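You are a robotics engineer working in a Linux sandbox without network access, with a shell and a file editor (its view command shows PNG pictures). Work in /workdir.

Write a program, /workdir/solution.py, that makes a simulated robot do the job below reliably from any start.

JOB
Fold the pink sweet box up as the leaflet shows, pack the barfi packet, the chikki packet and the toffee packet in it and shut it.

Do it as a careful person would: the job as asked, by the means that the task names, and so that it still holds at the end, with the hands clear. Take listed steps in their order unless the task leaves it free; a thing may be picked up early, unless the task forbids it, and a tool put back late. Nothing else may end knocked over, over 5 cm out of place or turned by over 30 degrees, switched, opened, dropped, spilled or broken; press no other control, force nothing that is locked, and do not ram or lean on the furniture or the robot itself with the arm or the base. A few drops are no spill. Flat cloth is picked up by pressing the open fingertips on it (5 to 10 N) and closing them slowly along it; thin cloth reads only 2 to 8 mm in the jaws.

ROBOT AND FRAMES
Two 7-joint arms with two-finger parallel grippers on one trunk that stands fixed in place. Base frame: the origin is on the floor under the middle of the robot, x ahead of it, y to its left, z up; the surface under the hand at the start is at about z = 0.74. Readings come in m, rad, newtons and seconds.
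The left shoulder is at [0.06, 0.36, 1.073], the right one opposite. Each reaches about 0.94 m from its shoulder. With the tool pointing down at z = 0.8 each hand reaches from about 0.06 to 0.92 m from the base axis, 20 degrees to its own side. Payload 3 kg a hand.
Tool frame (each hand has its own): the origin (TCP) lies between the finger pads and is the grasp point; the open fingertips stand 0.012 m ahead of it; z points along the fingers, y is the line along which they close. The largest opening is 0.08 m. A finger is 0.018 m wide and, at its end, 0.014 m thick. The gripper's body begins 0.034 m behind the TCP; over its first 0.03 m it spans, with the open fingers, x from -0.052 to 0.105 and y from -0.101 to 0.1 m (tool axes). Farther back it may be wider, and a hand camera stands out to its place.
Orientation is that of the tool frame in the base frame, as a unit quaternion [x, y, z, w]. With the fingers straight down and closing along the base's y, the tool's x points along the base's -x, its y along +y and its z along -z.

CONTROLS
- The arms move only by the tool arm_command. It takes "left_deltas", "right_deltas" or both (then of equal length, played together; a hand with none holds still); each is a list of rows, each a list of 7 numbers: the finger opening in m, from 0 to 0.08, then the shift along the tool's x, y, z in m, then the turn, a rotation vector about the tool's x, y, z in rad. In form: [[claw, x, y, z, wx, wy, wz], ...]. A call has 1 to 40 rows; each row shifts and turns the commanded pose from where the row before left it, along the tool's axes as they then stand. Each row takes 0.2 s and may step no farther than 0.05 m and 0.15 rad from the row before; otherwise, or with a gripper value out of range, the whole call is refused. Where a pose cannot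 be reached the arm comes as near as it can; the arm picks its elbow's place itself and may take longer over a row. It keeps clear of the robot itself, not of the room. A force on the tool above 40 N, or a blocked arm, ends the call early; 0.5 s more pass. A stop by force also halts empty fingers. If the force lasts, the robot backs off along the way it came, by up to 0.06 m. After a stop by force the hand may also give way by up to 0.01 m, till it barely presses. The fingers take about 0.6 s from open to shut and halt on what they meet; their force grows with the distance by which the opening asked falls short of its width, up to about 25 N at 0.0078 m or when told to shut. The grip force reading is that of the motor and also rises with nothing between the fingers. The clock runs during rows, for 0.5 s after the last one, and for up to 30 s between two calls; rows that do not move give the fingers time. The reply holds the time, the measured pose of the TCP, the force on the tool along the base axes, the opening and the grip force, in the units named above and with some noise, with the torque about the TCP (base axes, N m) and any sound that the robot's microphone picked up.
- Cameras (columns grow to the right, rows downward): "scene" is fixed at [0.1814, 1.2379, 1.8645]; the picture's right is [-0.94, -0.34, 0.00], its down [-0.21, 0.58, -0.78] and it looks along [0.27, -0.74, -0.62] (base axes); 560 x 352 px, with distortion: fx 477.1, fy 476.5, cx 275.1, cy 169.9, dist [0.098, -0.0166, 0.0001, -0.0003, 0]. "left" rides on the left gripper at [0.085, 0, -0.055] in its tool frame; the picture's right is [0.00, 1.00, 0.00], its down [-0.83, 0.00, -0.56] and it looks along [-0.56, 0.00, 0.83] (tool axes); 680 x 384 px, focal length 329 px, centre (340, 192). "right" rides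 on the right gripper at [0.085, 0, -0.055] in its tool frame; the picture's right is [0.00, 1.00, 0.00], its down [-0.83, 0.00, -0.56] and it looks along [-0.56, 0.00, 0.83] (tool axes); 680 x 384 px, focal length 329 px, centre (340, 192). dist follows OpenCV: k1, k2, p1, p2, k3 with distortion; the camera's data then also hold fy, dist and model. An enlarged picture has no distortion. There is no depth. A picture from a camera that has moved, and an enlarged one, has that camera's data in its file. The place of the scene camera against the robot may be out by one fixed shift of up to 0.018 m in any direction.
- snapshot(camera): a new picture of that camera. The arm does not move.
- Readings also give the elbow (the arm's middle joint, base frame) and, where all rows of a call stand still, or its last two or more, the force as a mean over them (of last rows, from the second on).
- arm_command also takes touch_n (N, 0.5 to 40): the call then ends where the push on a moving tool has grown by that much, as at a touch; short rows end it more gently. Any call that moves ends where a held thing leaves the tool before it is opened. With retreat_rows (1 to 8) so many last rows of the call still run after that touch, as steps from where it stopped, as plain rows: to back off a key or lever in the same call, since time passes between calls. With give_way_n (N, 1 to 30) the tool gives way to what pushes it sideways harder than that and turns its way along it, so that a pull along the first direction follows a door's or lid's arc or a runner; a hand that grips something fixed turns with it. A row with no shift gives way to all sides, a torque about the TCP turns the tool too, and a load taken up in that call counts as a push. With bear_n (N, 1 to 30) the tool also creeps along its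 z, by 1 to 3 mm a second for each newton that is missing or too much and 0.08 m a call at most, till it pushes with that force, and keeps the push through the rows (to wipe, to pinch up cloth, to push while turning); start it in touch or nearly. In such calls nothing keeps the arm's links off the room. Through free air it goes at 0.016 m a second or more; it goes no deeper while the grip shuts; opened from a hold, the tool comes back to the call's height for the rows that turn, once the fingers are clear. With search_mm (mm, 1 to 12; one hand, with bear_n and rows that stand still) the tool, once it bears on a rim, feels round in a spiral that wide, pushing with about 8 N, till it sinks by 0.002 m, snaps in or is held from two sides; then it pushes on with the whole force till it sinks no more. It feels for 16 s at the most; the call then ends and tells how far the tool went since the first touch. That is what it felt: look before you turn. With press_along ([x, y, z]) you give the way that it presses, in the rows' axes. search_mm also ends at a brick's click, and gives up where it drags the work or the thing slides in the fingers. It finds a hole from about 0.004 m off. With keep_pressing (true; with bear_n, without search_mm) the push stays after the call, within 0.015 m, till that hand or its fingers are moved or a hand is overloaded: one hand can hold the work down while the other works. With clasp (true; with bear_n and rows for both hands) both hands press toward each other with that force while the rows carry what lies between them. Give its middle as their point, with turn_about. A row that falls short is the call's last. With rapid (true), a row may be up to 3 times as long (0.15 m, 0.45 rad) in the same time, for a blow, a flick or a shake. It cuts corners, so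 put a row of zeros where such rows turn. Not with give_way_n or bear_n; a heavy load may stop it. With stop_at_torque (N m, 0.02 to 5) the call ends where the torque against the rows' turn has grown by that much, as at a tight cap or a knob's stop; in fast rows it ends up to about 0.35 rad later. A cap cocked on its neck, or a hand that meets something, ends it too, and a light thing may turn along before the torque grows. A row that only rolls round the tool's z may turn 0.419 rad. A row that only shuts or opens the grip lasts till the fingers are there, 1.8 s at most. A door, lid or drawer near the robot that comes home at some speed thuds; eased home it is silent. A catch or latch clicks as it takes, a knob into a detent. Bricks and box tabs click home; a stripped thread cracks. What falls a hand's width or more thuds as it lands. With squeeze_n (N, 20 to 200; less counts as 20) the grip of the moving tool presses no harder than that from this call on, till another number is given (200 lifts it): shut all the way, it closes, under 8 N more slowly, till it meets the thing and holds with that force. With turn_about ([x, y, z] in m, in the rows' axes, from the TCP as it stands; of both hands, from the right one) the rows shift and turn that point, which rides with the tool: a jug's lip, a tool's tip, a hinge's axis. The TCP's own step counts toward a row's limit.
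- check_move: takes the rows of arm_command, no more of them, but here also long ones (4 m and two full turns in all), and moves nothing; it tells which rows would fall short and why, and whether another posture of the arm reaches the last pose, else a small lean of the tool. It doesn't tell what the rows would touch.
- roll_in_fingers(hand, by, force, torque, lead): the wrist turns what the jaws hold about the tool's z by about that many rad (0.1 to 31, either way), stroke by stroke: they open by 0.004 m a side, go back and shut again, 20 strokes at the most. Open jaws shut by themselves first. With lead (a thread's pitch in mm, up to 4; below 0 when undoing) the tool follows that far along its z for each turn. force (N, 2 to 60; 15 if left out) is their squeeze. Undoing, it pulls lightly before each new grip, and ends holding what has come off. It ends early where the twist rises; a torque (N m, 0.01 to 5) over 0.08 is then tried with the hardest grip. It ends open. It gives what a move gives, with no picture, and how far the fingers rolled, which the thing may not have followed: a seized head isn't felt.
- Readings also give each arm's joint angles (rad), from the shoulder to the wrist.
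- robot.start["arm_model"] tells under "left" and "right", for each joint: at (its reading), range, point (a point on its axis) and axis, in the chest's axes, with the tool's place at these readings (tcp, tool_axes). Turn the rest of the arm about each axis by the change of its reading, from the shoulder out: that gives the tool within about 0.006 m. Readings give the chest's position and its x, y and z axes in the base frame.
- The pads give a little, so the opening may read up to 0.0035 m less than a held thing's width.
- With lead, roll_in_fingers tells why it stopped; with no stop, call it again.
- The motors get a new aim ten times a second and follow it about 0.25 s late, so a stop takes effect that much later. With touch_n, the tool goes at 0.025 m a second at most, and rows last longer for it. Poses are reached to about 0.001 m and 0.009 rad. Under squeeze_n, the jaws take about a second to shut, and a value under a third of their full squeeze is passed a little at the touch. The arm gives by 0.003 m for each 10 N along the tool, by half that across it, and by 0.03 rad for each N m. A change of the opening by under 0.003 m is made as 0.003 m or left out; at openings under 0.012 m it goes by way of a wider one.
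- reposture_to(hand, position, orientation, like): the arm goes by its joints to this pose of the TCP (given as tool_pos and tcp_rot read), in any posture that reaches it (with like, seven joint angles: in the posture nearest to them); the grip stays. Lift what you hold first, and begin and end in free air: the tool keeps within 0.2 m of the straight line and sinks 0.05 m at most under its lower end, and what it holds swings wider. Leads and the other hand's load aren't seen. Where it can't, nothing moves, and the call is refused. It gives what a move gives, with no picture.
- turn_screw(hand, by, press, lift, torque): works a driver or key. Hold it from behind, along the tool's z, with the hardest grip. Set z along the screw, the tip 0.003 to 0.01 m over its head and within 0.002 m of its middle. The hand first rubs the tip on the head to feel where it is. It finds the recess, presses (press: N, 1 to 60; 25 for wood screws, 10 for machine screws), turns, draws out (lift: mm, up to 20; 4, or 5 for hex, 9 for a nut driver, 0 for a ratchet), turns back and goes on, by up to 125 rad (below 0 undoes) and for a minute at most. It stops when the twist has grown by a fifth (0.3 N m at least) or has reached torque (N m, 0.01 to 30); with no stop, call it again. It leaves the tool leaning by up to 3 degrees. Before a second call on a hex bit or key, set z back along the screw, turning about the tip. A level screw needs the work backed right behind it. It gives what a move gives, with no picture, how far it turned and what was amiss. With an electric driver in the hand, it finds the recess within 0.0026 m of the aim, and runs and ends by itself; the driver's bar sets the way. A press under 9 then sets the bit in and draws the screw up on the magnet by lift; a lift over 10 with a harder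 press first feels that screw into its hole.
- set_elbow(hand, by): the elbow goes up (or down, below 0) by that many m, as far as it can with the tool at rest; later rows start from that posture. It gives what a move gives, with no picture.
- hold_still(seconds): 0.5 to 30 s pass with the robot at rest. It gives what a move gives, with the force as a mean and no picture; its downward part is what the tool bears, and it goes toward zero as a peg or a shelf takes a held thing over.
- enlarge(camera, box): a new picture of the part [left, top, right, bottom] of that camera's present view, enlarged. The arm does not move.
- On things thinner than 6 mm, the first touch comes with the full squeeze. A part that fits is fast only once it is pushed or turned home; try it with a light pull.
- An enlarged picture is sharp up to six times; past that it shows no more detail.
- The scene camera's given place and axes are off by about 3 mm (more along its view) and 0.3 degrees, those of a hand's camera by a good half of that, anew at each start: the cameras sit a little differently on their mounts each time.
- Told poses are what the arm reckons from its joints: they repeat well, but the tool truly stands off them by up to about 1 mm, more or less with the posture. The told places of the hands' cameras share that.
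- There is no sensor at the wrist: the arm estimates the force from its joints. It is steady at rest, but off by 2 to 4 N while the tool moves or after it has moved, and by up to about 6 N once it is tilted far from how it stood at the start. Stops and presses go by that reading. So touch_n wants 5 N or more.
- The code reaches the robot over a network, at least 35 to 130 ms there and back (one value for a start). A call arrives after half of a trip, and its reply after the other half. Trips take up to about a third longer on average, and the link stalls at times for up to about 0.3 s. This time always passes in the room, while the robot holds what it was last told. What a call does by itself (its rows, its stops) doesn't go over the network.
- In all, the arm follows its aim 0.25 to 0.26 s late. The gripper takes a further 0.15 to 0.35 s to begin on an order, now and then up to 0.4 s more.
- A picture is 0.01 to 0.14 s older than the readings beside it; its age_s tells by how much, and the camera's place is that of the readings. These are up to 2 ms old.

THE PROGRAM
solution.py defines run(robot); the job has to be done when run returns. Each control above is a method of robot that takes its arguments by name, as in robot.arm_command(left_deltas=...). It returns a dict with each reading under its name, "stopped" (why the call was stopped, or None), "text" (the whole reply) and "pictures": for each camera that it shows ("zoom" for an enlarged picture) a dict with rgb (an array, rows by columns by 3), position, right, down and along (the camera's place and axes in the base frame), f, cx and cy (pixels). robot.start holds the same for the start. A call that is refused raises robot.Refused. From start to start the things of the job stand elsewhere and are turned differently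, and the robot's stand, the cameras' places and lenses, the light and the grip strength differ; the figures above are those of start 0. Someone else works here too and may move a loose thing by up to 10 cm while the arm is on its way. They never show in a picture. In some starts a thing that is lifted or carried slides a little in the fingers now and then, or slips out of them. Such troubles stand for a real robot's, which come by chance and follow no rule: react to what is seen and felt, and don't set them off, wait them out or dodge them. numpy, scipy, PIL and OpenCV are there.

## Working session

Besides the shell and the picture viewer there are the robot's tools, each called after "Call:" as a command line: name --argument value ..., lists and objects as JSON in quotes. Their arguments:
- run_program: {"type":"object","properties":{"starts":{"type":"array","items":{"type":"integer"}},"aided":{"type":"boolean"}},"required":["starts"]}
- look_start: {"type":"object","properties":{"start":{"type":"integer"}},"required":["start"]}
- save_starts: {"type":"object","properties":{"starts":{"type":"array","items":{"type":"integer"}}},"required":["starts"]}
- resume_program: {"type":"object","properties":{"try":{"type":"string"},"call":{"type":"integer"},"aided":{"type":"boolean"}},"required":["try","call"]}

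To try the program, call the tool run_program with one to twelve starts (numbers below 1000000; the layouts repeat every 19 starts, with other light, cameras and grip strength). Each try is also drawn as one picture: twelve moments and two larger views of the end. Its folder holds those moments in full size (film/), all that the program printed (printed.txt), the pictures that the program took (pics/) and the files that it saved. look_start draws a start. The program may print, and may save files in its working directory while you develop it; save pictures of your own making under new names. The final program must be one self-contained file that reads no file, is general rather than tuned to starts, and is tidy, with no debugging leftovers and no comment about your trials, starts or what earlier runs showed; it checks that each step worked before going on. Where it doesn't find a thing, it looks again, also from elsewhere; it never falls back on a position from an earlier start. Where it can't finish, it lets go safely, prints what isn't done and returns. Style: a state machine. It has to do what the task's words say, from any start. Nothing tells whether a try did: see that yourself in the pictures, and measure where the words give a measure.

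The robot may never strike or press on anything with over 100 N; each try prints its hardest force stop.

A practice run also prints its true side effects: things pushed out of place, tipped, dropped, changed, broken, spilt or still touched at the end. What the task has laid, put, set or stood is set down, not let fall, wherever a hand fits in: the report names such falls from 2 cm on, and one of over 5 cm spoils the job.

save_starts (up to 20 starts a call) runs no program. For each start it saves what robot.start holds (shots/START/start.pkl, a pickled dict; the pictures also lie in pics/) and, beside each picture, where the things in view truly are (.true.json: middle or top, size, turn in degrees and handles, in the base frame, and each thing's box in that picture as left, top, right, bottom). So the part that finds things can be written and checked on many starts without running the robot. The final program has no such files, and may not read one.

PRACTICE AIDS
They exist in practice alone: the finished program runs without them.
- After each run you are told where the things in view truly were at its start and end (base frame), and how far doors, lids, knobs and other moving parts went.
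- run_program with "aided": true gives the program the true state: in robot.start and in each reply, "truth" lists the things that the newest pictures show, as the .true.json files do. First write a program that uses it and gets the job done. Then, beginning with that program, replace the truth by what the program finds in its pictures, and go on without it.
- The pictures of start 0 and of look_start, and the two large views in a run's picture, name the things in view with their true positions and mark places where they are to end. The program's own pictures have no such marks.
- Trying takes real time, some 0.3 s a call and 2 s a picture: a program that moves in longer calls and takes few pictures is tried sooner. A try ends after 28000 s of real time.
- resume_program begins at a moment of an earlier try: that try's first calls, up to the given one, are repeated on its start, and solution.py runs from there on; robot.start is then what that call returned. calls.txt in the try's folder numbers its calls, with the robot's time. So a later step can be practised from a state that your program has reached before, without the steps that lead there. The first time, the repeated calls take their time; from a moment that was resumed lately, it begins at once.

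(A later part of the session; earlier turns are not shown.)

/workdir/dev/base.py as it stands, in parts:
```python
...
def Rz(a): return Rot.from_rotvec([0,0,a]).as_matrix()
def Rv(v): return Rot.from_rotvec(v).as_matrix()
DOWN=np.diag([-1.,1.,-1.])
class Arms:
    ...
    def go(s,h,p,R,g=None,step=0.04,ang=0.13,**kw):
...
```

View /workdir/runs/002_start0/pics/002_left.png

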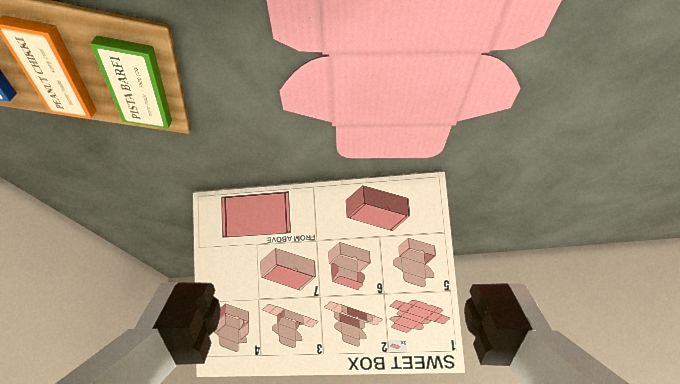

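View /workdir/runs/002_start0/pics/005_left.png

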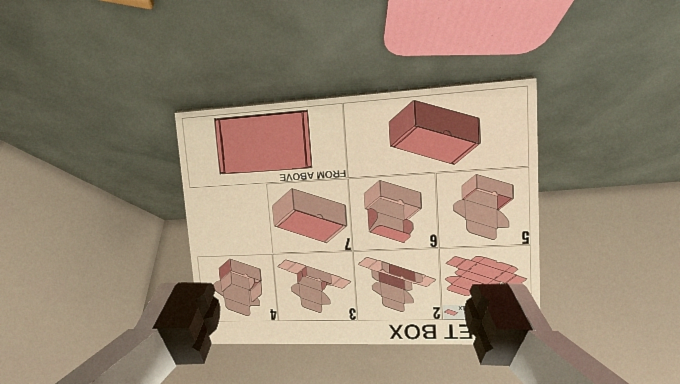

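View /workdir/runs/002_start0/pics/008_left.png

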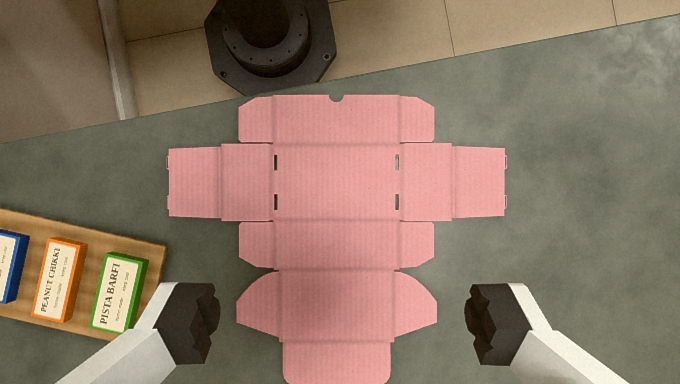

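View /workdir/runs/002_start0/pics/009_zoom.png

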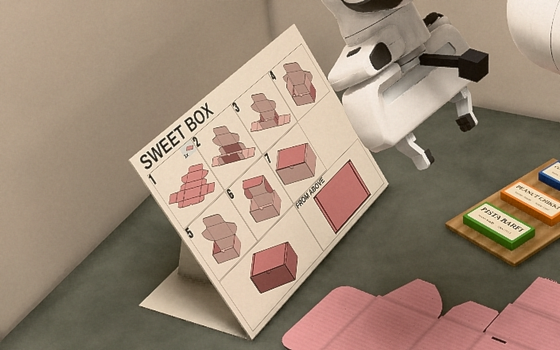

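```bash
cd /workdir; cat > dev/p1.py <<'EOF'
def run(robot):
    A=Arms(robot)
    r=A.go('left',[0.72,0.0,1.08],Rz(-0.2)@Rv([0,-0.35,0])@DOWN)
    r=robot.snapshot(camera='left')
    r=A.go('left',[0.74,-0.02,1.07],Rz(-0.2)@Rv([0,-0.5,0])@DOWN)
    r=robot.snapshot(camera='left')
    for y in (120,190):
      for x in (200,340):
        r=robot.enlarge(camera='left',box=[x,y,x+180,y+102])
    r=A.go('left',[0.62,0.14,1.12],Rz(-0.19)@Rv([0,0.59,0])@DOWN)
    for y in (80,180,280):
      for x in (160,340):
        r=robot.enlarge(camera='left',box=[x,y,x+184,y+104])
EOF
cat dev/base.py dev/p1.py > solution.py
```

```text
(no output)
```

Call:
run_program --starts '[0]'

```text
start 0: the program ran to its end; ended at 8 s after 15 calls; force stops 0; side effects: none; picture: runs/003_start0/film.png
truly, at the start (base frame, m): pink sweet box middle [0.569, 0.142, 0.741], turned -101.0 degrees; barfi packet middle [0.665, -0.184, 0.758], turned 156.0 degrees; pink sweet box inside top [0.573, 0.141, 0.743], turned -101.0 degrees; chikki packet middle [0.631, -0.262, 0.758], turned 156.0 degrees; toffee packet middle [0.596, -0.34, 0.758], turned 156.0 degrees; pink sweet box back wall middle [0.657, 0.125, 0.741], turned to -0.0 degrees (shut 90.0, open 0.0); pink sweet box left back ear middle [0.677, 0.237, 0.741], turned to 0.0 degrees (shut 90.0, open 0.0); pink sweet box left outer wall middle [0.593, 0.269, 0.741], turned to -0.0 degrees (shut 90.0, open 0.0); pink sweet box lid middle [0.744, 0.109, 0.741], turned to -0.0 degrees (shut 90.0, open 0.0); pink sweet box left lid wing middle [0.763, 0.215, 0.741], turned to 0.0 degrees (shut 90.0, open 0.0); pink sweet box left wall top middle [0.6, 0.307, 0.741], turned to 0.0 degrees (shut 90.0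, open 0.0); pink sweet box front wall middle [0.481, 0.158, 0.741], turned to 0.0 degrees (shut 90.0, open 0.0); pink sweet box right back ear middle [0.635, 0.014, 0.741], turned to 0.0 degrees (shut 90.0, open 0.0); pink sweet box left front ear middle [0.504, 0.27, 0.741], turned to -0.0 degrees (shut 90.0, open 0.0); pink sweet box left inner wall middle [0.607, 0.344, 0.741], turned to 0.0 degrees (shut 90.0, open 0.0); pink sweet box right outer wall middle [0.545, 0.015, 0.741], turned to -0.0 degrees (shut 90.0, open 0.0)
truly, at the end (base frame, m): pink sweet box middle [0.569, 0.142, 0.741], turned -101.0 degrees; barfi packet middle [0.665, -0.184, 0.758], turned 156.0 degrees; pink sweet box inside top [0.573, 0.141, 0.743], turned -101.0 degrees; chikki packet middle [0.631, -0.262, 0.758], turned 156.0 degrees; toffee packet middle [0.596, -0.34, 0.758], turned 156.0 degrees; sweets board middle [0.631, -0.262, 0.745], turned 156.0 degrees; pink sweet box right inner wall middle [0.531, -0.061, 0.741], turned to 0.0 degrees (shut 90.0, open 0.0); pink sweet box back wall middle [0.657, 0.125, 0.741], turned to -0.0 degrees (shut 90.0, open 0.0); pink sweet box left back ear middle [0.677, 0.237, 0.741], turned to 0.0 degrees (shut 90.0, open 0.0); pink sweet box right wall top middle [0.538, -0.023, 0.741], turned to 0.0 degrees (shut 90.0, open 0.0); pink sweet box right back ear middle [0.635, 0.014, 0.741], turned to 0.0 degrees (shut 90.0, open 0.0); pink sweet box lid middle [0.744, 0.109, 0.741], turned to -0.0 degrees (shut 90.0, open 0.0); pink sweet box left outer wall middle [0.593, 0.269, 0.741], turned to -0.0 degrees (shut 90.0, open 0.0); pink sweet box front wall middle [0.481, 0.158, 0.741], turned to 0.0 degrees (shut 90.0, open 0.0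); pink sweet box right outer wall middle [0.545, 0.015, 0.741], turned to -0.0 degrees (shut 90.0, open 0.0); pink sweet box left lid wing middle [0.763, 0.215, 0.741], turned to 0.0 degrees (shut 90.0, open 0.0)
truly, parts that move: pink sweet box back wall turns from 90 (shut) to 0 (open) degrees: -0 at the start, -0 to -0 on the way, -0 at the end; pink sweet box left back ear turns from 90 (shut) to 0 (open) degrees: 0 at the start, 0 to 0 on the way, 0 at the end; pink sweet box left outer wall turns from 90 (shut) to 0 (open) degrees: -0 at the start, -0 to -0 on the way, -0 at the end; pink sweet box lid turns from 90 (shut) to 0 (open) degrees: -0 at the start, -0 to -0 on the way, -0 at the end; pink sweet box left lid wing turns from 90 (shut) to 0 (open) degrees: 0 at the start, 0 to 0 on the way, 0 at the end; pink sweet box left wall top turns from 90 (shut) to 0 (open) degrees: 0 at the start, 0 to 0 on the way, 0 at the end; pink sweet box front wall turns from 90 (shut) to 0 (open) degrees: 0 at the start, 0 to 0 on the way, 0 at the end; pink sweet box right back ear turns from 90 (shut) to 0 (open) degrees: 0 at the start, 0 to 0 on the way, 0 at the end
```

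```bash
cd /workdir; ls runs/003_start0/pics/*.png; python3 -c "
import cv2,numpy as np,glob
f=sorted(glob.glob('runs/003_start0/pics/*zoom.png'))
I=[cv2.imread(x) for x in f]; print([i.shape for i in I])
a=np.vstack([np.hstack(I[0:2]),np.hstack(I[2:4])])[::-1,::-1]
cv2.imwrite('pics/leaf.png',a)
cv2.imwrite('pics/blank.png',np.vstack([np.hstack(I[4+2*k:6+2*k]) for k in range(3)]))
"
```

```text
runs/003_start0/pics/000_left.png
runs/003_start0/pics/000_right.png
runs/003_start0/pics/000_scene.png
runs/003_start0/pics/002_left.png
runs/003_start0/pics/004_left.png
runs/003_start0/pics/005_zoom.png
runs/003_start0/pics/006_zoom.png
runs/003_start0/pics/007_zoom.png
runs/003_start0/pics/008_zoom.png
runs/003_start0/pics/011_zoom.png
runs/003_start0/pics/012_zoom.png
runs/003_start0/pics/013_zoom.png
runs/003_start0/pics/014_zoom.png
runs/003_start0/pics/015_zoom.png
runs/003_start0/pics/016_zoom.png
[(384, 680, 3), (384, 680, 3), (384, 680, 3), (384, 680, 3), (384, 680, 3), (384, 680, 3), (384, 680, 3), (384, 680, 3), (384, 680, 3), (384, 680, 3)]
```

View /workdir/pics/leaf.png

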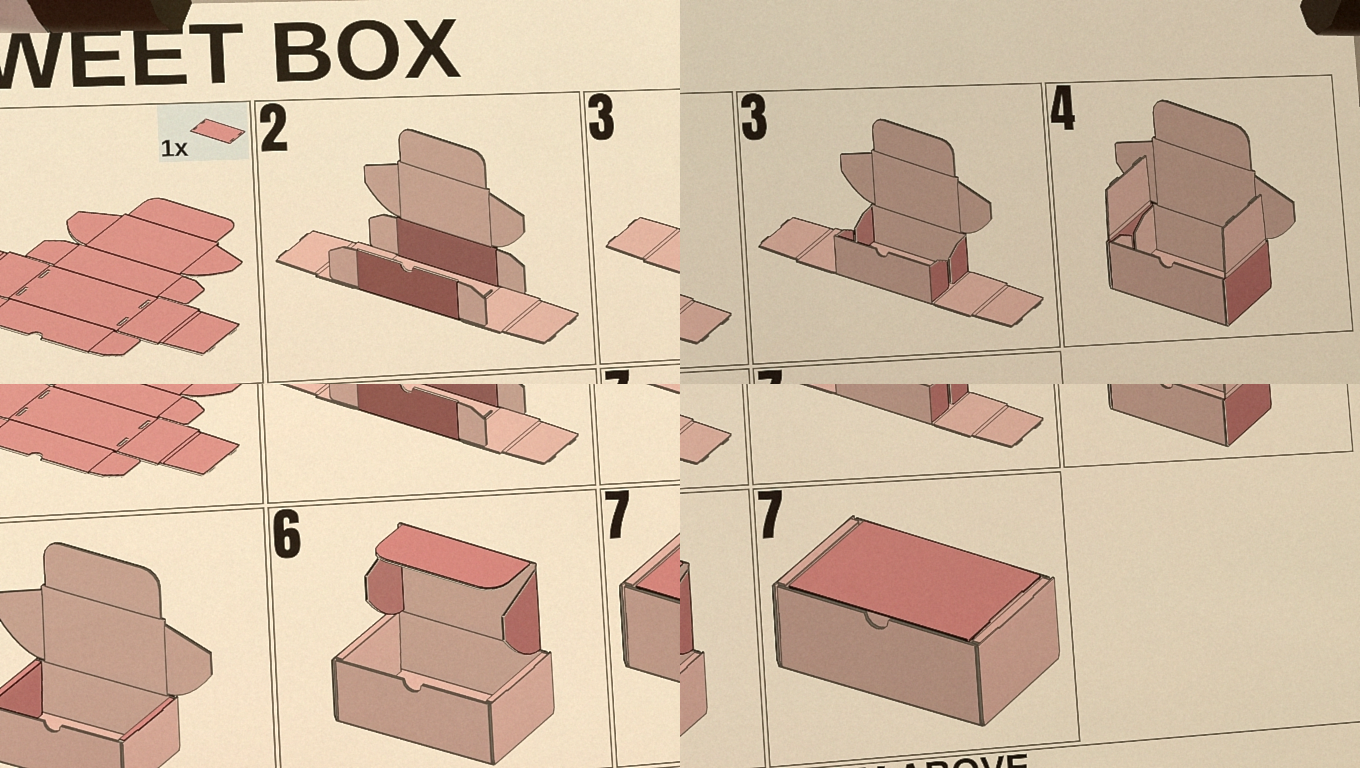

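View /workdir/pics/blank.png

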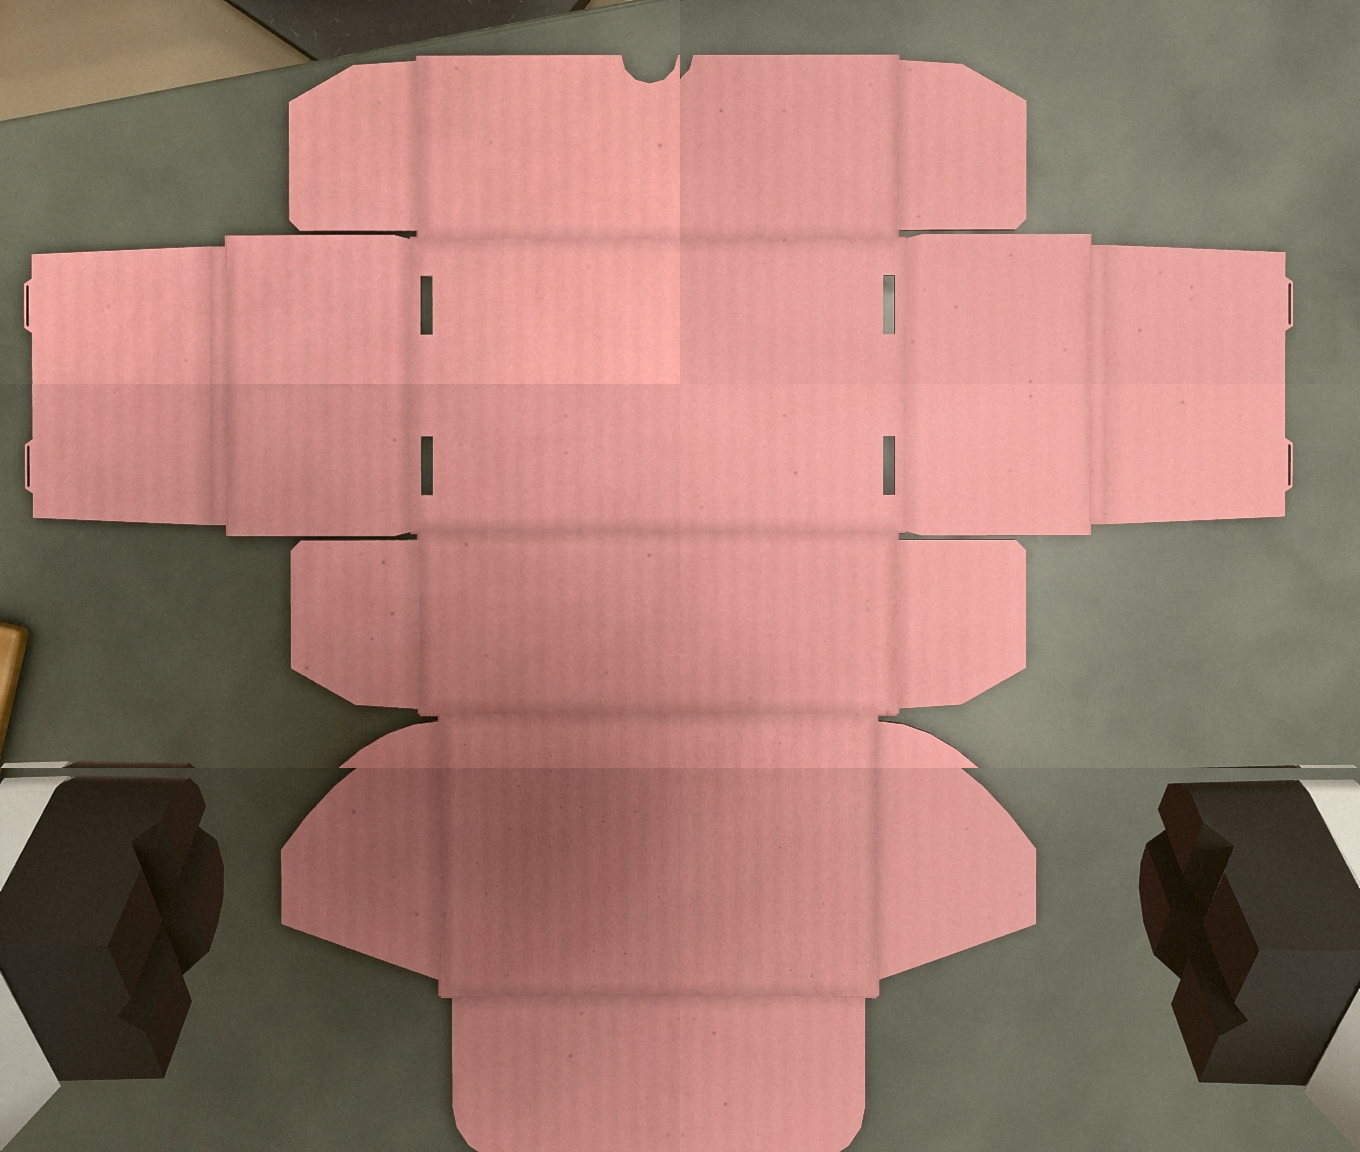

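```bash
cd /workdir; cat > dev/geo.py <<'EOF'
import cv2,numpy as np,glob,json
f=sorted(glob.glob('runs/003_start0/pics/*zoom.png'))[4:]+['runs/002_start0/pics/002_left.png']
c=np.array([0.569,0.142]);a=np.radians(-10.6)
U=np.array([np.cos(a),np.sin(a),0]);V=np.array([-np.sin(a),np.cos(a),0])
s=0.0004
us=np.arange(0.31,-0.14,-s);vs=np.arange(0.26,-0.26,-s)
P=np.array([*c,0.743])+us[:,None,None]*U+vs[None,:,None]*V
out=np.zeros(P.shape[:2]+(3,),np.uint8)
for x in f[::-1]:
    j=json.load(open(x[:-3]+'json'));im=cv2.imread(x)
    d=P-np.array(j['position'])
    z=d@j['along'];px=j['f']*(d@j['right'])/z+j['cx']-.5;py=j['f']*(d@j['down'])/z+j['cy']-.5
    w=cv2.remap(im,px.astype('f4'),py.astype('f4'),cv2.INTER_LINEAR)
    m=(px>0)&(px<679)&(py>0)&(py<383)
    out[m]=w[m]
m=((out[...,2].astype(int)-out[...,1])>25).astype(np.uint8)
cs,h=cv2.findContours(m,cv2.RETR_CCOMP,cv2.CHAIN_APPROX_NONE)
for k in cs:
    if cv2.contourArea(k)>300:
        p=cv2.approxPolyDP(k,2.0,True)[:,0]
        print([(round(us[y]*1000,1),round(vs[x]*1000,1)) for x,y in p.tolist()].__repr__().replace('np.float64','').replace('((','(').replace('), (',', ').replace('))',')'))
cv2.imwrite('pics/rect.png',out)
EOF
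python3 dev/geo.py; python3 - <<'EOF'
import json,numpy as np,collections
# pivots in the box frame, averaged over starts
acc=collections.defaultdict(list)
for i in range(19):
    T={}
    for c in ['scene','left','right']:
        for t in json.load(open(f'/workdir/shots/{i}/pics/000_{c}.true.json'))['things']: T[t['name']]=t
    b=T['pink sweet box'];a=np.radians(b['yaw']+90);R=np.array([[np.cos(a),np.sin(a),0],[-np.sin(a),np.cos(a),0],[0,0,1]])
    for n,t in T.items():
        if 'pivot' in t: acc[n].append(np.r_[R@(np.array(t['pivot'])-b['centre']),R@(np.array(t['centre'])-b['centre'])])
        elif 'pink' not in n and 'packet' not in n: print(i,t) if i<2 else None
for n,v in acc.items(): print(n,len(v),np.round(np.mean(v,0)*1000,1))
EOF
```

```text
[(176.4, -259.6), 141.2, -251.2), 130.0, -250.4), 128.4, -249.6), 129.2, -248.4), 123.6, -248.4), 122.4, -246.8), 120.0, -248.0), 119.6, -246.8), 116.8, -247.2), 116.8, -245.6), 115.6, -246.8), 112.0, -244.4), 106.8, -244.4), 104.8, -242.8), 94.8, -240.8), 91.2, -241.2), 89.2, -250.0), 90.8, -250.8), 89.6, -251.6), 89.2, -256.8), 87.6, -259.2)]
[(38.0, 244.4), 21.2, 244.8), 18.0, 241.6), -15.6, 241.6), -19.2, 244.8), -35.6, 244.8), -38.8, 241.6), -47.2, 241.6), -50.4, 167.6), -54.4, 166.8), -54.8, 100.8), -53.6, 97.2), -54.4, 92.8), -56.4, 93.2), -56.4, 137.6), -60.0, 141.6), -105.6, 142.0), -120.4, 117.2), -122.0, 93.6), -124.0, 92.4), -124.4, 17.2), -124.0, 13.2), -119.2, 12.0), -114.4, 7.2), -113.6, 0.8), -114.8, -2.8), -119.2, -7.2), -124.4, -8.8), -124.4, -87.2), -122.4, -88.4), -121.2, -111.2), -106.4, -137.2), -60.8, -137.2), -56.8, -132.8), -56.8, -88.8), -54.8, -88.8), -54.0, -92.0), -55.6, -96.8), -55.2, -162.0), -51.2, -162.8), -48.4, -236.8), -39.2, -237.2), -37.2, -240.0), -22.0, -240.4), -20.0, -240.0), -17.6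, -237.2), 17.2, -237.2), 18.8, -239.6), 21.6, -240.4), 36.0, -240.4), 38.8, -237.2), 48.0, -236.8), 50.8, -166.0), 52.0, -162.4), 55.2, -162.0), 55.6, -96.8), 54.0, -91.6), 55.6, -88.4), 57.2, -89.2), 57.2, -133.6), 61.6, -137.6), 106.4, -137.6), 121.2, -112.4), 122.4, -90.0), 125.6, -87.2), 125.6, -81.6), 126.8, -80.8), 132.0, -100.0), 137.2, -109.2), 146.4, -120.8), 158.4, -132.0), 171.2, -141.6), 198.4, -142.0), 200.4, -141.6), 222.8, -81.2), 228.0, -81.2), 230.4, -75.6), 271.2, -76.0), 279.6, -74.4), 286.0, -70.4), 289.2, -66.4), 289.6, -68.8), 294.8, -60.8), 296.4, -52.0), 296.8, -28.0), 295.6, -8.4), 297.2, 56.4), 294.4, 67.6), 290.0, 73.2), 289.6, 69.2), 286.4, 73.2), 280.0, 77.2), 258.4, 78.8), 232.4, 78.4), 230.0, 79.2), 229.2, 84.0), 223.2, 84.4), 201.2, 144.8), 172.4, 145.2), 158.4, 134.8), 147.6, 124.8), 135.2, 108.4), 129.6, 95.6), 127.6, 84.4), 126.0, 85.2), 126.0, 90.8), 123.2, 92.8), 121.6, 116.8), 107.6, 141.2), 61.6, 141.2), 58.0, 137.6), 57.6, 92.8), 55.2, 93.2), 56.4, 119.2), 56.0, 166.4), 52.0, 167.2), 49.6, 238.8), 48.8, 241.6), 40.4, 241.6)]
[(-16.8, -82.8), -17.2, -86.4), -39.2, -86.0), -38.8, -82.0)]
[(-16.0, 89.6), -16.8, 86.4), -38.8, 86.8), -38.4, 90.8), -16.8, 90.8)]
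[(39.6, -82.8), 38.8, -86.8), 18.0, -86.8), 16.8, -84.8), 18.0, -82.0)]
[(40.0, 90.0), 40.0, 86.8), 37.2, 86.0), 17.6, 86.8), 18.4, 90.8)]
1 {'name': 'sweets board', 'centre': [0.541, -0.295, 0.745], 'size': [0.15, 0.26, 0.01], 'yaw': -129.0, 'tilt': 0, 'foot_top_z': [0.74, 0.75], 'box': [296, 0, 609, 189]}
pink sweet box back wall 19 [54.   0.1  0.  89.8  0.   0. ]
pink sweet box left back ear 18 [ 90.   89.9   0.   87.9 114.1   0. ]
pink sweet box left outer wall 17 [-1.00e-01  9.31e+01  0.00e+00 -1.00e-01  1.29e+02  0.00e+00]
pink sweet box lid 16 [124.9  -0.    0.  177.5   0.    0. ]
pink sweet box left lid wing 13 [175.7  82.3   0.  176.9 108.4   0. ]
pink sweet box left wall top 13 [ -0.2 164.2   0.   -0.2 167.8   0. ]
pink sweet box front wall 11 [-53.9  -0.1   0.  -89.3  -0.4   0. ]
pink sweet box right back ear 17 [  90.5  -89.9    0.    88.4 -113.9    0. ]
pink sweet box left front ear 9 [-90.3  89.6   0.  -88.2 113.5   0. ]
pink sweet box left inner wall 9 [-2.000e-01  1.710e+02  0.000e+00 -5.000e-01  2.057e+02  0.000e+00]
pink sweet box right outer wall 10 [   0.3  -93.6    0.     0.5 -129.2    0. ]
pink sweet box right inner wall 7 [   0.6 -171.2    0.     0.7 -206.2    0. ]
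pink sweet box tuck flap 10 [ 2.297e+02  2.000e-01  0.000e+00  2.619e+02 -1.000e-01  0.000e+00]
pink sweet box right lid wing 10 [ 176.   -81.9    0.   177.1 -108.2    0. ]
pink sweet box right wall top 5 [   0.8 -164.3    0.     0.7 -168.     0. ]
pink sweet box right front ear 5 [ -89.8  -90.1    0.   -87.7 -114.1    0. ]
```

View /workdir/pics/rect.png

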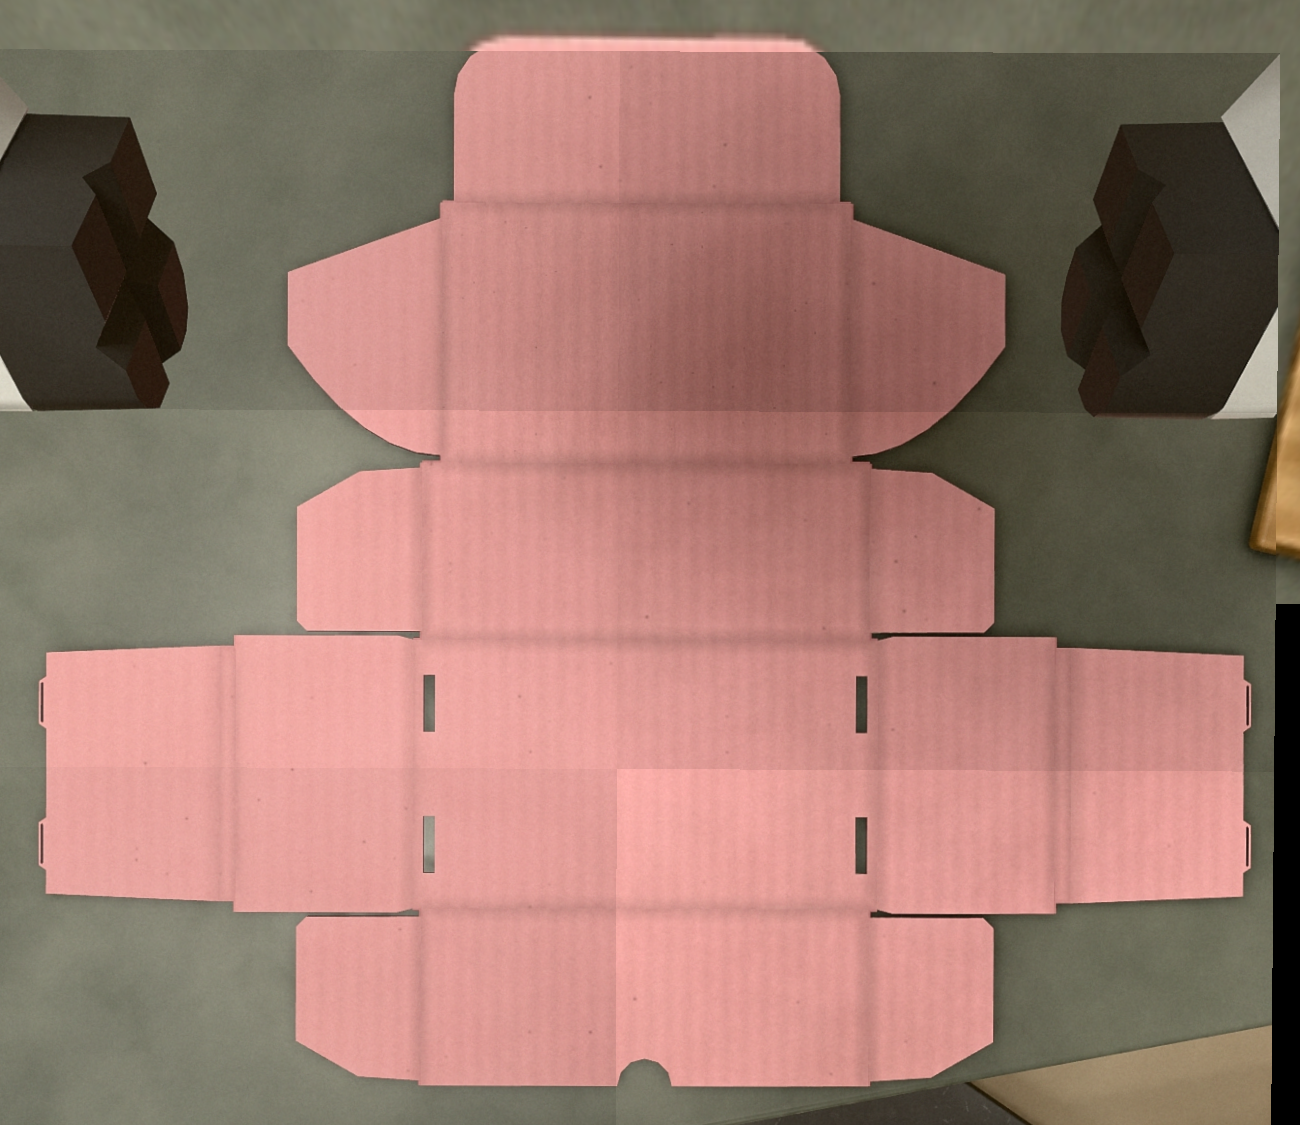

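```bash
cd /workdir; cat > dev/p1.py <<'EOF'
def proj(c,P):
    d=np.array(P)-c['position'];z=d@c['along']
    return c['f']*(d@c['right'])/z+c['cx'],c['f']*(d@c['down'])/z+c['cy']
def run(robot):
    A=Arms(robot)
    # left camera looks horizontally along -y
    Rl=Rz(-np.pi/2)@Rv([0,-(np.pi/2-0.594),0])@DOWN
    r=A.go('left',[0.55,0.10,1.0],Rl)
    for yaw,g in ((0,0.08),(np.pi/2,0.08),(np.pi/2,0.0)):
        c=robot.snapshot(camera='left')['pictures']['left']
        tgt=np.array([c['position'][0],-0.17,c['position'][2]])
        r=A.go('right',tgt,Rz(yaw)@DOWN,g)
        r=robot.hold_still(seconds=1)
        print(r['text'])
        c=robot.snapshot(camera='left')['pictures']['left']
        x,y=proj(c,tgt)
        robot.enlarge(camera='left',box=[x-60,y-20,x+60,y+48])
        robot.enlarge(camera='left',box=[x-170,y-20,x+170,y+172])
EOF
cat dev/base.py dev/p1.py > solution.py
```

```text
(no output)
```

Call:
run_program --starts '[0]' --aided true

```text
start 0: the program ran to its end; ended at 15 s after 19 calls; force stops 0; side effects: none; picture: runs/004_start0/film.png
truly, at the start (base frame, m): pink sweet box middle [0.569, 0.142, 0.741], turned -101.0 degrees; barfi packet middle [0.665, -0.184, 0.758], turned 156.0 degrees; pink sweet box inside top [0.573, 0.141, 0.743], turned -101.0 degrees; chikki packet middle [0.631, -0.262, 0.758], turned 156.0 degrees; toffee packet middle [0.596, -0.34, 0.758], turned 156.0 degrees; pink sweet box back wall middle [0.657, 0.125, 0.741], turned to -0.0 degrees (shut 90.0, open 0.0); pink sweet box left back ear middle [0.677, 0.237, 0.741], turned to 0.0 degrees (shut 90.0, open 0.0); pink sweet box left outer wall middle [0.593, 0.269, 0.741], turned to -0.0 degrees (shut 90.0, open 0.0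); pink sweet box lid middle [0.744, 0.109, 0.741], turned to -0.0 degrees (shut 90.0, open 0.0); pink sweet box left lid wing middle [0.763, 0.215, 0.741], turned to 0.0 degrees (shut 90.0, open 0.0); pink sweet box left wall top middle [0.6, 0.307, 0.741], turned to 0.0 degrees (shut 90.0, open 0.0); pink sweet box front wall middle [0.481, 0.158, 0.741], turned to 0.0 degrees (shut 90.0, open 0.0); pink sweet box right back ear middle [0.635, 0.014, 0.741], turned to 0.0 degrees (shut 90.0, open 0.0); pink sweet box left front ear middle [0.504, 0.27, 0.741], turned to -0.0 degrees (shut 90.0, open 0.0); pink sweet box left inner wall middle [0.607, 0.344, 0.741], turned to 0.0 degrees (shut 90.0, open 0.0); pink sweet box right outer wall middle [0.545, 0.015, 0.741], turned to -0.0 degrees (shut 90.0, open 0.0)
truly, at the end (base frame, m): pink sweet box middle [0.569, 0.142, 0.741], turned -101.0 degrees; barfi packet middle [0.665, -0.184, 0.758], turned 156.0 degrees; pink sweet box inside top [0.573, 0.141, 0.743], turned -101.0 degrees; chikki packet middle [0.631, -0.262, 0.758], turned 156.0 degrees; toffee packet middle [0.596, -0.34, 0.758], turned 156.0 degrees; pink sweet box right inner wall middle [0.531, -0.061, 0.741], turned to 0.0 degrees (shut 90.0, open 0.0); sweets board middle [0.631, -0.262, 0.745], turned 156.0 degrees; pink sweet box right wall top middle [0.538, -0.023, 0.741], turned to 0.0 degrees (shut 90.0, open 0.0); pink sweet box right outer wall middle [0.545, 0.015, 0.741], turned to -0.0 degrees (shut 90.0, open 0.0); pink sweet box front wall middle [0.481, 0.158, 0.741], turned to 0.0 degrees (shut 90.0, open 0.0); pink sweet box right front ear middle [0.462, 0.046, 0.741], turned to -0.0 degrees (shut 90.0, open 0.0); pink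 sweet box back wall middle [0.657, 0.125, 0.741], turned to -0.0 degrees (shut 90.0, open 0.0); pink sweet box right back ear middle [0.635, 0.014, 0.741], turned to 0.0 degrees (shut 90.0, open 0.0); pink sweet box left outer wall middle [0.593, 0.269, 0.741], turned to -0.0 degrees (shut 90.0, open 0.0); pink sweet box left front ear middle [0.504, 0.27, 0.741], turned to -0.0 degrees (shut 90.0, open 0.0); pink sweet box left back ear middle [0.677, 0.237, 0.741], turned to 0.0 degrees (shut 90.0, open 0.0)
truly, parts that move: pink sweet box back wall turns from 90 (shut) to 0 (open) degrees: -0 at the start, -0 to -0 on the way, -0 at the end; pink sweet box left back ear turns from 90 (shut) to 0 (open) degrees: 0 at the start, 0 to 0 on the way, 0 at the end; pink sweet box left outer wall turns from 90 (shut) to 0 (open) degrees: -0 at the start, -0 to -0 on the way, -0 at the end; pink sweet box lid turns from 90 (shut) to 0 (open) degrees: -0 at the start, -0 to -0 on the way, -0 at the end; pink sweet box left lid wing turns from 90 (shut) to 0 (open) degrees: 0 at the start, 0 to 0 on the way, 0 at the end; pink sweet box left wall top turns from 90 (shut) to 0 (open) degrees: 0 at the start, 0 to 0 on the way, 0 at the end; pink sweet box front wall turns from 90 (shut) to 0 (open) degrees: 0 at the start, 0 to 0 on the way, 0 at the end; pink sweet box right back ear turns from 90 (shut) to 0 (open) degrees: 0 at the start, 0 to 0 on the way, 0 at the end
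t: 6.4
left_tool_pos: [0.5501, 0.1, 0.9998]
left_tcp_rot: [0.625, 0.624, -0.333, 0.331]
left_force: [-1.4, 1.5, -2.2]
left_mean force: [-1.44, 1.39, -2.04]
left_ft_torque: [-0.42, -0.57, 0.25]
left_gripper_width: 0.08
left_grip_force: 0.1
left_joint angles: [-0.051, 0.098, 0.332, 2.29, 1.272, 0.955, -2.201]
left_elbow: [0.169, 0.339, 1.3801]
right_tool_pos: [0.5497, -0.1696, 0.9598]
right_tcp_rot: [0.0, 1.0, 0.0, 0.0]
right_force: [1.6, -0.5, 1.0]
right_mean force: [1.42, -0.47, 1.12]
right_ft_torque: [0.09, 0.37, -0.13]
right_gripper_width: 0.08
right_grip_force: 0.0
right_joint angles: [0.175, 0.084, 0.197, 2.278, -0.023, 0.784, 0.387]
right_elbow: [0.1629, -0.3259, 1.381]
chest position: [-0.0, -0.0001, 1.0729]
chest axes: [[1.0, 0.0, 0.0], [0.0, 1.0, 0.0], [0.0, 0.0, 1.0]]
t: 11.4
left_tool_pos: [0.5501, 0.1001, 0.9998]
left_tcp_rot: [0.625, 0.624, -0.333, 0.331]
left_force: [-1.3, 1.4, -2.1]
left_mean force: [-1.45, 1.4, -2.0]
left_ft_torque: [-0.39, -0.57, 0.24]
left_gripper_width: 0.08
left_grip_force: 0.0
left_joint angles: [-0.051, 0.098, 0.33, 2.29, 1.272, 0.955, -2.201]
left_elbow: [0.169, 0.339, 1.3801]
right_tool_pos: [0.5498, -0.1696, 0.9599]
right_tcp_rot: [-0.706, 0.708, 0.0, -0.001]
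right_force: [1.4, 1.4, 0.9]
right_mean force: [1.38, 1.32, 0.95]
right_ft_torque: [-0.18, 0.23, -0.03]
right_gripper_width: 0.08
right_grip_force: 0.1
right_joint angles: [0.108, 0.087, 0.264, 2.274, -0.033, 0.787, -1.173]
right_elbow: [0.164, -0.327, 1.381]
chest position: [-0.0, -0.0001, 1.0729]
chest axes: [[1.0, 0.0, 0.0], [0.0, 1.0, 0.0], [0.0, 0.0, 1.0]]
t: 14.8
left_tool_pos: [0.5501, 0.1001, 0.9998]
left_tcp_rot: [0.625, 0.624, -0.333, 0.331]
left_force: [-1.5, 1.3, -2.0]
left_mean force: [-1.42, 1.39, -1.99]
left_ft_torque: [-0.38, -0.57, 0.25]
left_gripper_width: 0.08
left_grip_force: 0.1
left_joint angles: [-0.051, 0.098, 0.33, 2.29, 1.272, 0.955, -2.201]
left_elbow: [0.169, 0.339, 1.3801]
right_tool_pos: [0.5498, -0.1696, 0.9599]
right_tcp_rot: [-0.706, 0.708, 0.0, -0.001]
right_force: [1.4, 1.3, 1.0]
right_mean force: [1.41, 1.33, 0.94]
right_ft_torque: [-0.18, 0.23, -0.03]
right_gripper_width: 0.0
right_grip_force: 19.1
right_joint angles: [0.108, 0.087, 0.264, 2.274, -0.033, 0.787, -1.173]
right_elbow: [0.164, -0.327, 1.381]
chest position: [-0.0, -0.0001, 1.0729]
chest axes: [[1.0, 0.0, 0.0], [0.0, 1.0, 0.0], [0.0, 0.0, 1.0]]
```

```bash
cd /workdir; cat > dev/mont.py <<'EOF'
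import cv2,numpy as np,glob,sys
def mont(files,out,cols=2,w=None,rot=False):
    I=[cv2.imread(x) for x in files]
    if w is None: w=I[0].shape[1]
    h=int(w*384/680)
    J=[]
    for f,i in zip(files,I):
        k=cv2.resize(i,(w,int(w*i.shape[0]/i.shape[1])),interpolation=cv2.INTER_AREA)
        if rot: k=k[::-1,::-1].copy()
        cv2.putText(k,f.split('/')[-1][:-4],(3,14),0,0.5,(0,255,255),1)
        J.append(k)
    h=max(j.shape[0] for j in J)
    J=[np.pad(j,((0,h-j.shape[0]),(0,0),(0,0))) for j in J]
    while len(J)%cols: J.append(J[0]*0)
    cv2.imwrite(out,np.vstack([np.hstack(J[r:r+cols]) for r in range(0,len(J),cols)]))
if __name__=='__main__':
    a=sys.argv[1:]; rot='-r' in a; a=[x for x in a if x!='-r']
    mont(a[2:],'/workdir/pics/m.png',int(a[0]),int(a[1]),rot)
EOF
python3 dev/mont.py 2 680 -r runs/004_start0/pics/*zoom.png
```

```text
(no output)
```

View /workdir/pics/m.png

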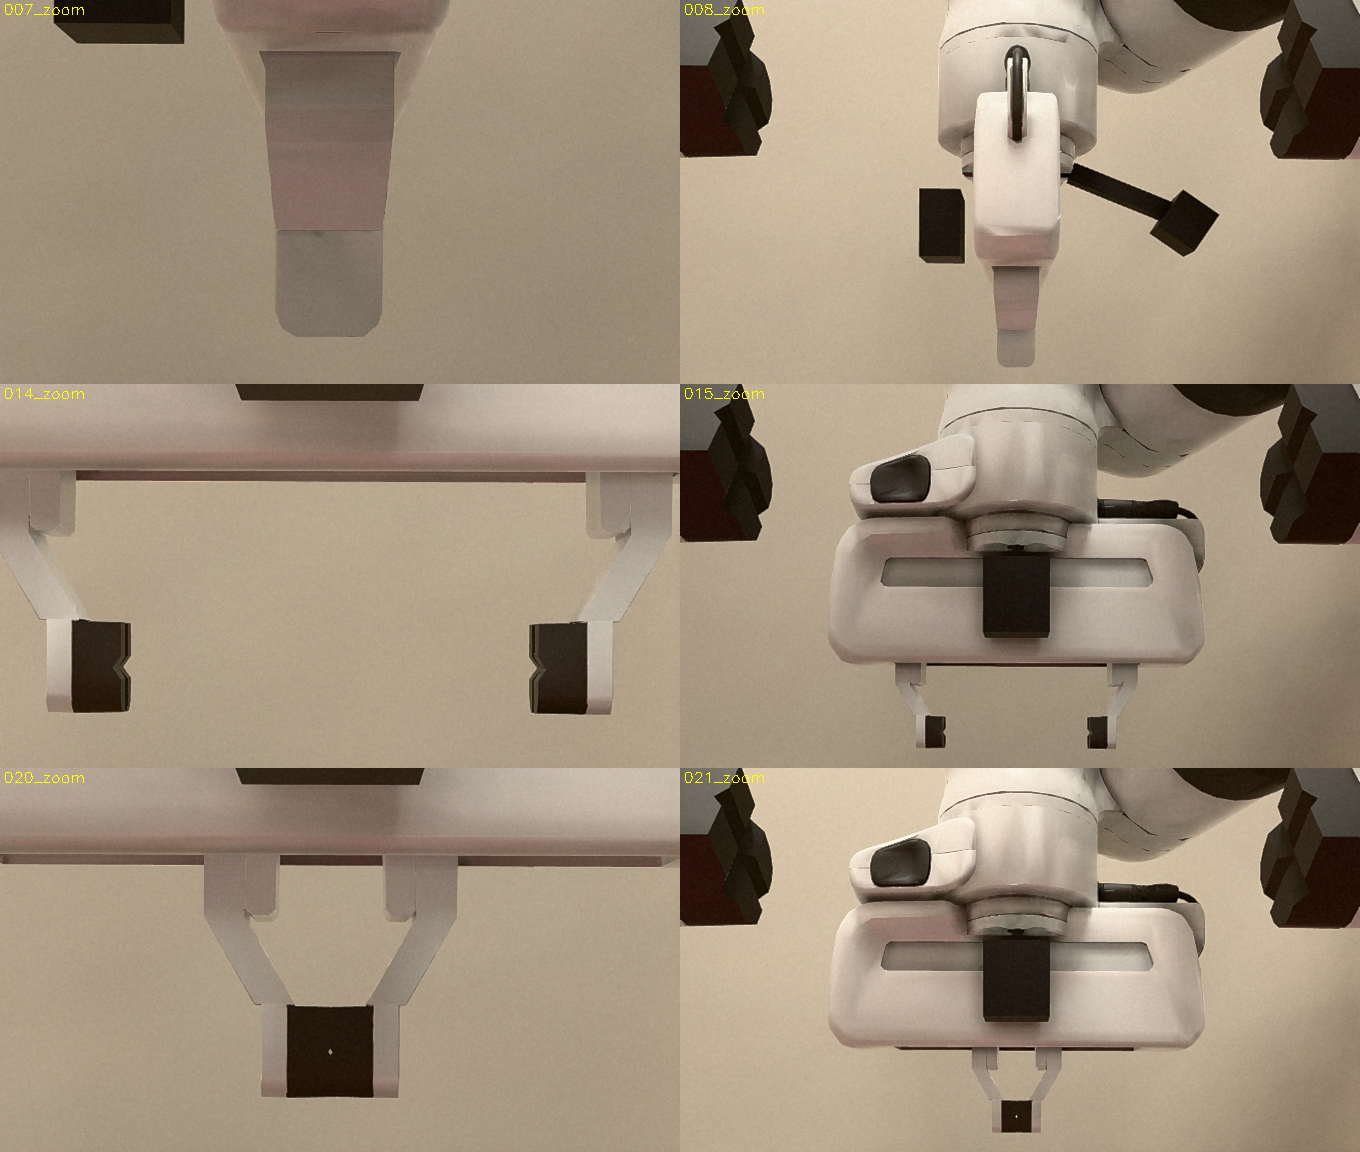

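```bash
cd /workdir; cat > dev/base.py <<'EOF'
import numpy as np, cv2, json, pickle
from scipy.spatial.transform import Rotation as Rot

def Rq(q): return Rot.from_quat(q).as_matrix()
def Rz(a): return Rot.from_rotvec([0,0,a]).as_matrix()
def Rv(v): return Rot.from_rotvec(v).as_matrix()
DOWN=np.diag([-1.,1.,-1.])
D=np.radians
LOG=open('log.txt','w')
def log(*a):
    print(*a,file=LOG); LOG.flush()
def unit(v):
    v=np.array(v,float); return v/np.linalg.norm(v)
def ori(cam,lean=(0,0)):
    """camera side azimuth (deg, box frame), lean of the wrist toward (u,v) in deg"""
    return Rv([-D(lean[1]),D(lean[0]),0])@Rz(D(cam)+np.pi)@DOWN

SHORT={'front wall':'F','back wall':'B','lid':'L','tuck flap':'T','left front ear':'lfe','left back ear':'lbe','right front ear':'rfe','right back ear':'rbe',
'left outer wall':'lo','left wall top':'lt','left inner wall':'li','right outer wall':'ro','right wall top':'rt','right inner wall':'ri','left lid wing':'lw','right lid wing':'rw'}
class Arms:
    def __init__(s,robot):
        s.r=robot; s.last=robot.start
        s.cmd={}; s.grip={}
        s.O=np.array([0,0,0.74]); s.B=np.eye(3)
        for h in ('left','right'):
            s.cmd[h]=s.pose(h); s.grip[h]=float(np.clip(s.last[h+'_gripper_width'],0,0.08))
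    def pose(s,h):
        return np.array(s.last[h+'_tool_pos']),Rq(s.last[h+'_tcp_rot'])
    def setbox(s,x,y,yaw): s.O=np.array([x,y,0.74]); s.B=Rz(D(yaw))
    def W(s,p,R,pt=(0,0,12)):
        R=s.B@R
        return s.O+s.B@np.array(p)/1000-R@np.array(pt)/1000,R
    def where(s,h,pt=(0,0,12),cmd=False):
        p,R=s.cmd[h] if cmd else s.pose(h)
        return s.B.T@(p+R@np.array(pt)/1000-s.O)*1000
    def run(s,paths,step=0.04,ang=0.13,**kw):
        """paths: hand -> list of (p,R,g) world; equal length"""
        rows={h:[] for h in paths}; cur={h:s.cmd[h] for h in paths}; gs=dict(s.grip)
        for i in range(len(next(iter(paths.values())))):
            n=1
            for h in paths:
                p,R,g=paths[h][i]; p0,R0=cur[h]
                n=max(n,int(np.ceil(np.linalg.norm(p-p0)/step-1e-6)),int(np.ceil(Rot.from_matrix(R0.T@R).magnitude()/ang)))
            for h in paths:
                p,R,g=paths[h][i]; p0,R0=cur[h]
                if g is not None: gs[h]=g
                rv=Rot.from_matrix(R0.T@R).as_rotvec();Rc=R0
                for k in range(n):
                    rows[h].append([float(x) for x in (gs[h],*(Rc.T@((p-p0)/n)),*(rv/n))]); Rc=Rc@Rv(rv/n)
                cur[h]=(p,R)
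        N=len(next(iter(rows.values())))
        for k in range(0,N,40):
            s.last=s.r.arm_command(**{h+'_deltas':rows[h][k:k+40] for h in rows},**kw)
            if s.last['stopped']: log('STOP',s.last['stopped']); break
        s.grip=gs
        for h in paths: s.cmd[h]=cur[h] if not (s.last['stopped'] or 'bear_n' in kw) else s.pose(h)
        return s.last
    def go(s,h,p,R,g=None,pt=(0,0,12),**kw):
        return s.run({h:[(*s.W(p,R,pt),g)]},**kw)
    def path(s,h,pts,g=None,pt=(0,0,12),**kw):
        return s.run({h:[(*s.W(p,R,pt),g) for p,R in pts]},**kw)
    def angles(s):
        return {SHORT[t['name'][15:]]:t['now'] for t in s.last.get('truth',[]) if 'now' in t}
    def show(s,tag,h=None,pt=(0,0,12)):
        o=f"{tag} t={s.last['t']:.1f}"
        for k in ([h] if h else []):
            o+=f" {k[0]} {np.round(s.where(k,pt),1)} F{np.round(s.B.T@np.array(s.last[k+'_force']),1)} g{s.last[k+'_gripper_width']}"
        o+=' '+' '.join(f'{k}={v:.0f}' for k,v in sorted(s.angles().items()) if abs(v)>0.4)
        for t in s.last.get('truth',[]):
            if t['name']=='pink sweet box': o+=f" box{np.round(s.B.T@(np.array(t['centre'])-s.O)*1000).astype(int)} {t['yaw']+90:.0f} {t['tilt']}"
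        for k in s.last:
            if 'sound' in k or 'heard' in k: o+=f' {k}:{s.last[k]}'
        log(o)
    def snap(s,cam):
        r=s.r.snapshot(camera=cam)
        if 'truth' in r: s.last['truth']=r['truth']
        return r
    def zoom(s,cam,p,half=0.2,c=None):
        c=c or s.r.start['pictures'][cam]
        d=s.O+s.B@np.array(p)/1000-c['position'];z=d@c['along']
        x,y=c['f']*(d@c['right'])/z+c['cx'],c['f']*(d@c['down'])/z+c['cy']
        w=c['f']*half/z;h=w*0.63
        r=s.r.enlarge(camera=cam,box=[max(0,x-w),max(0,y-h),min(559,x+w),min(351,y+h)])
        if 'truth' in r: s.last['truth']=r['truth']
        return r
EOF
cat > dev/p1.py <<'EOF'
def run(robot):
    A=Arms(robot); A.setbox(0.569,0.142,-10.6)
    RL=ori(90,(0,25)); RR=ori(-90,(-4,0))
    pad=(0,40,12)
    log(RR@np.array([0,1,0]))
    A.run({'left':[(*A.W((85,70,100),RL),0.08)],'right':[(*A.W((-135,-45,60),RR,pad),0.08)]})
    A.go('left',(85,70,15),RL); A.show('pre','left')
    A.go('left',(85,70,-5),RL,touch_n=8); A.show('touch','left'); log(A.last['text'])
    A.go('right',(-131,-45,8),RR,pt=pad); A.show('pre','right',pad)
    A.go('right',(-131,-45,-8),RR,pt=pad,touch_n=5); A.show('touch','right',pad)
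    z=A.where('right',pad)[2]+1.5
    A.go('right',(-131,-45,z),RR,pt=pad); A.show('up','right',pad)
    for u in (-127,-126,-125,-124,-123):
        A.go('right',(u,-45,z),RR,pt=pad); A.show('in','right',pad)
    for a in (3,6,10,15,20,30,40,50,60,70,80,90):
        r=69
        A.go('right',(-54-r*np.cos(D(a)),-45,z+r*np.sin(D(a))-a/12),RR,pt=pad,step=0.005); A.show(f'a{a}','right',pad)
        if a in (20,60,90): A.snap('right')
    A.go('right',(-140,-45,110),RR,pt=pad); A.show('off','right',pad)
    A.last=robot.hold_still(seconds=5); A.show('wait')
    A.snap('right');A.show('wait')
EOF
cat dev/base.py dev/p1.py > solution.py
```

```text
(no output)
```

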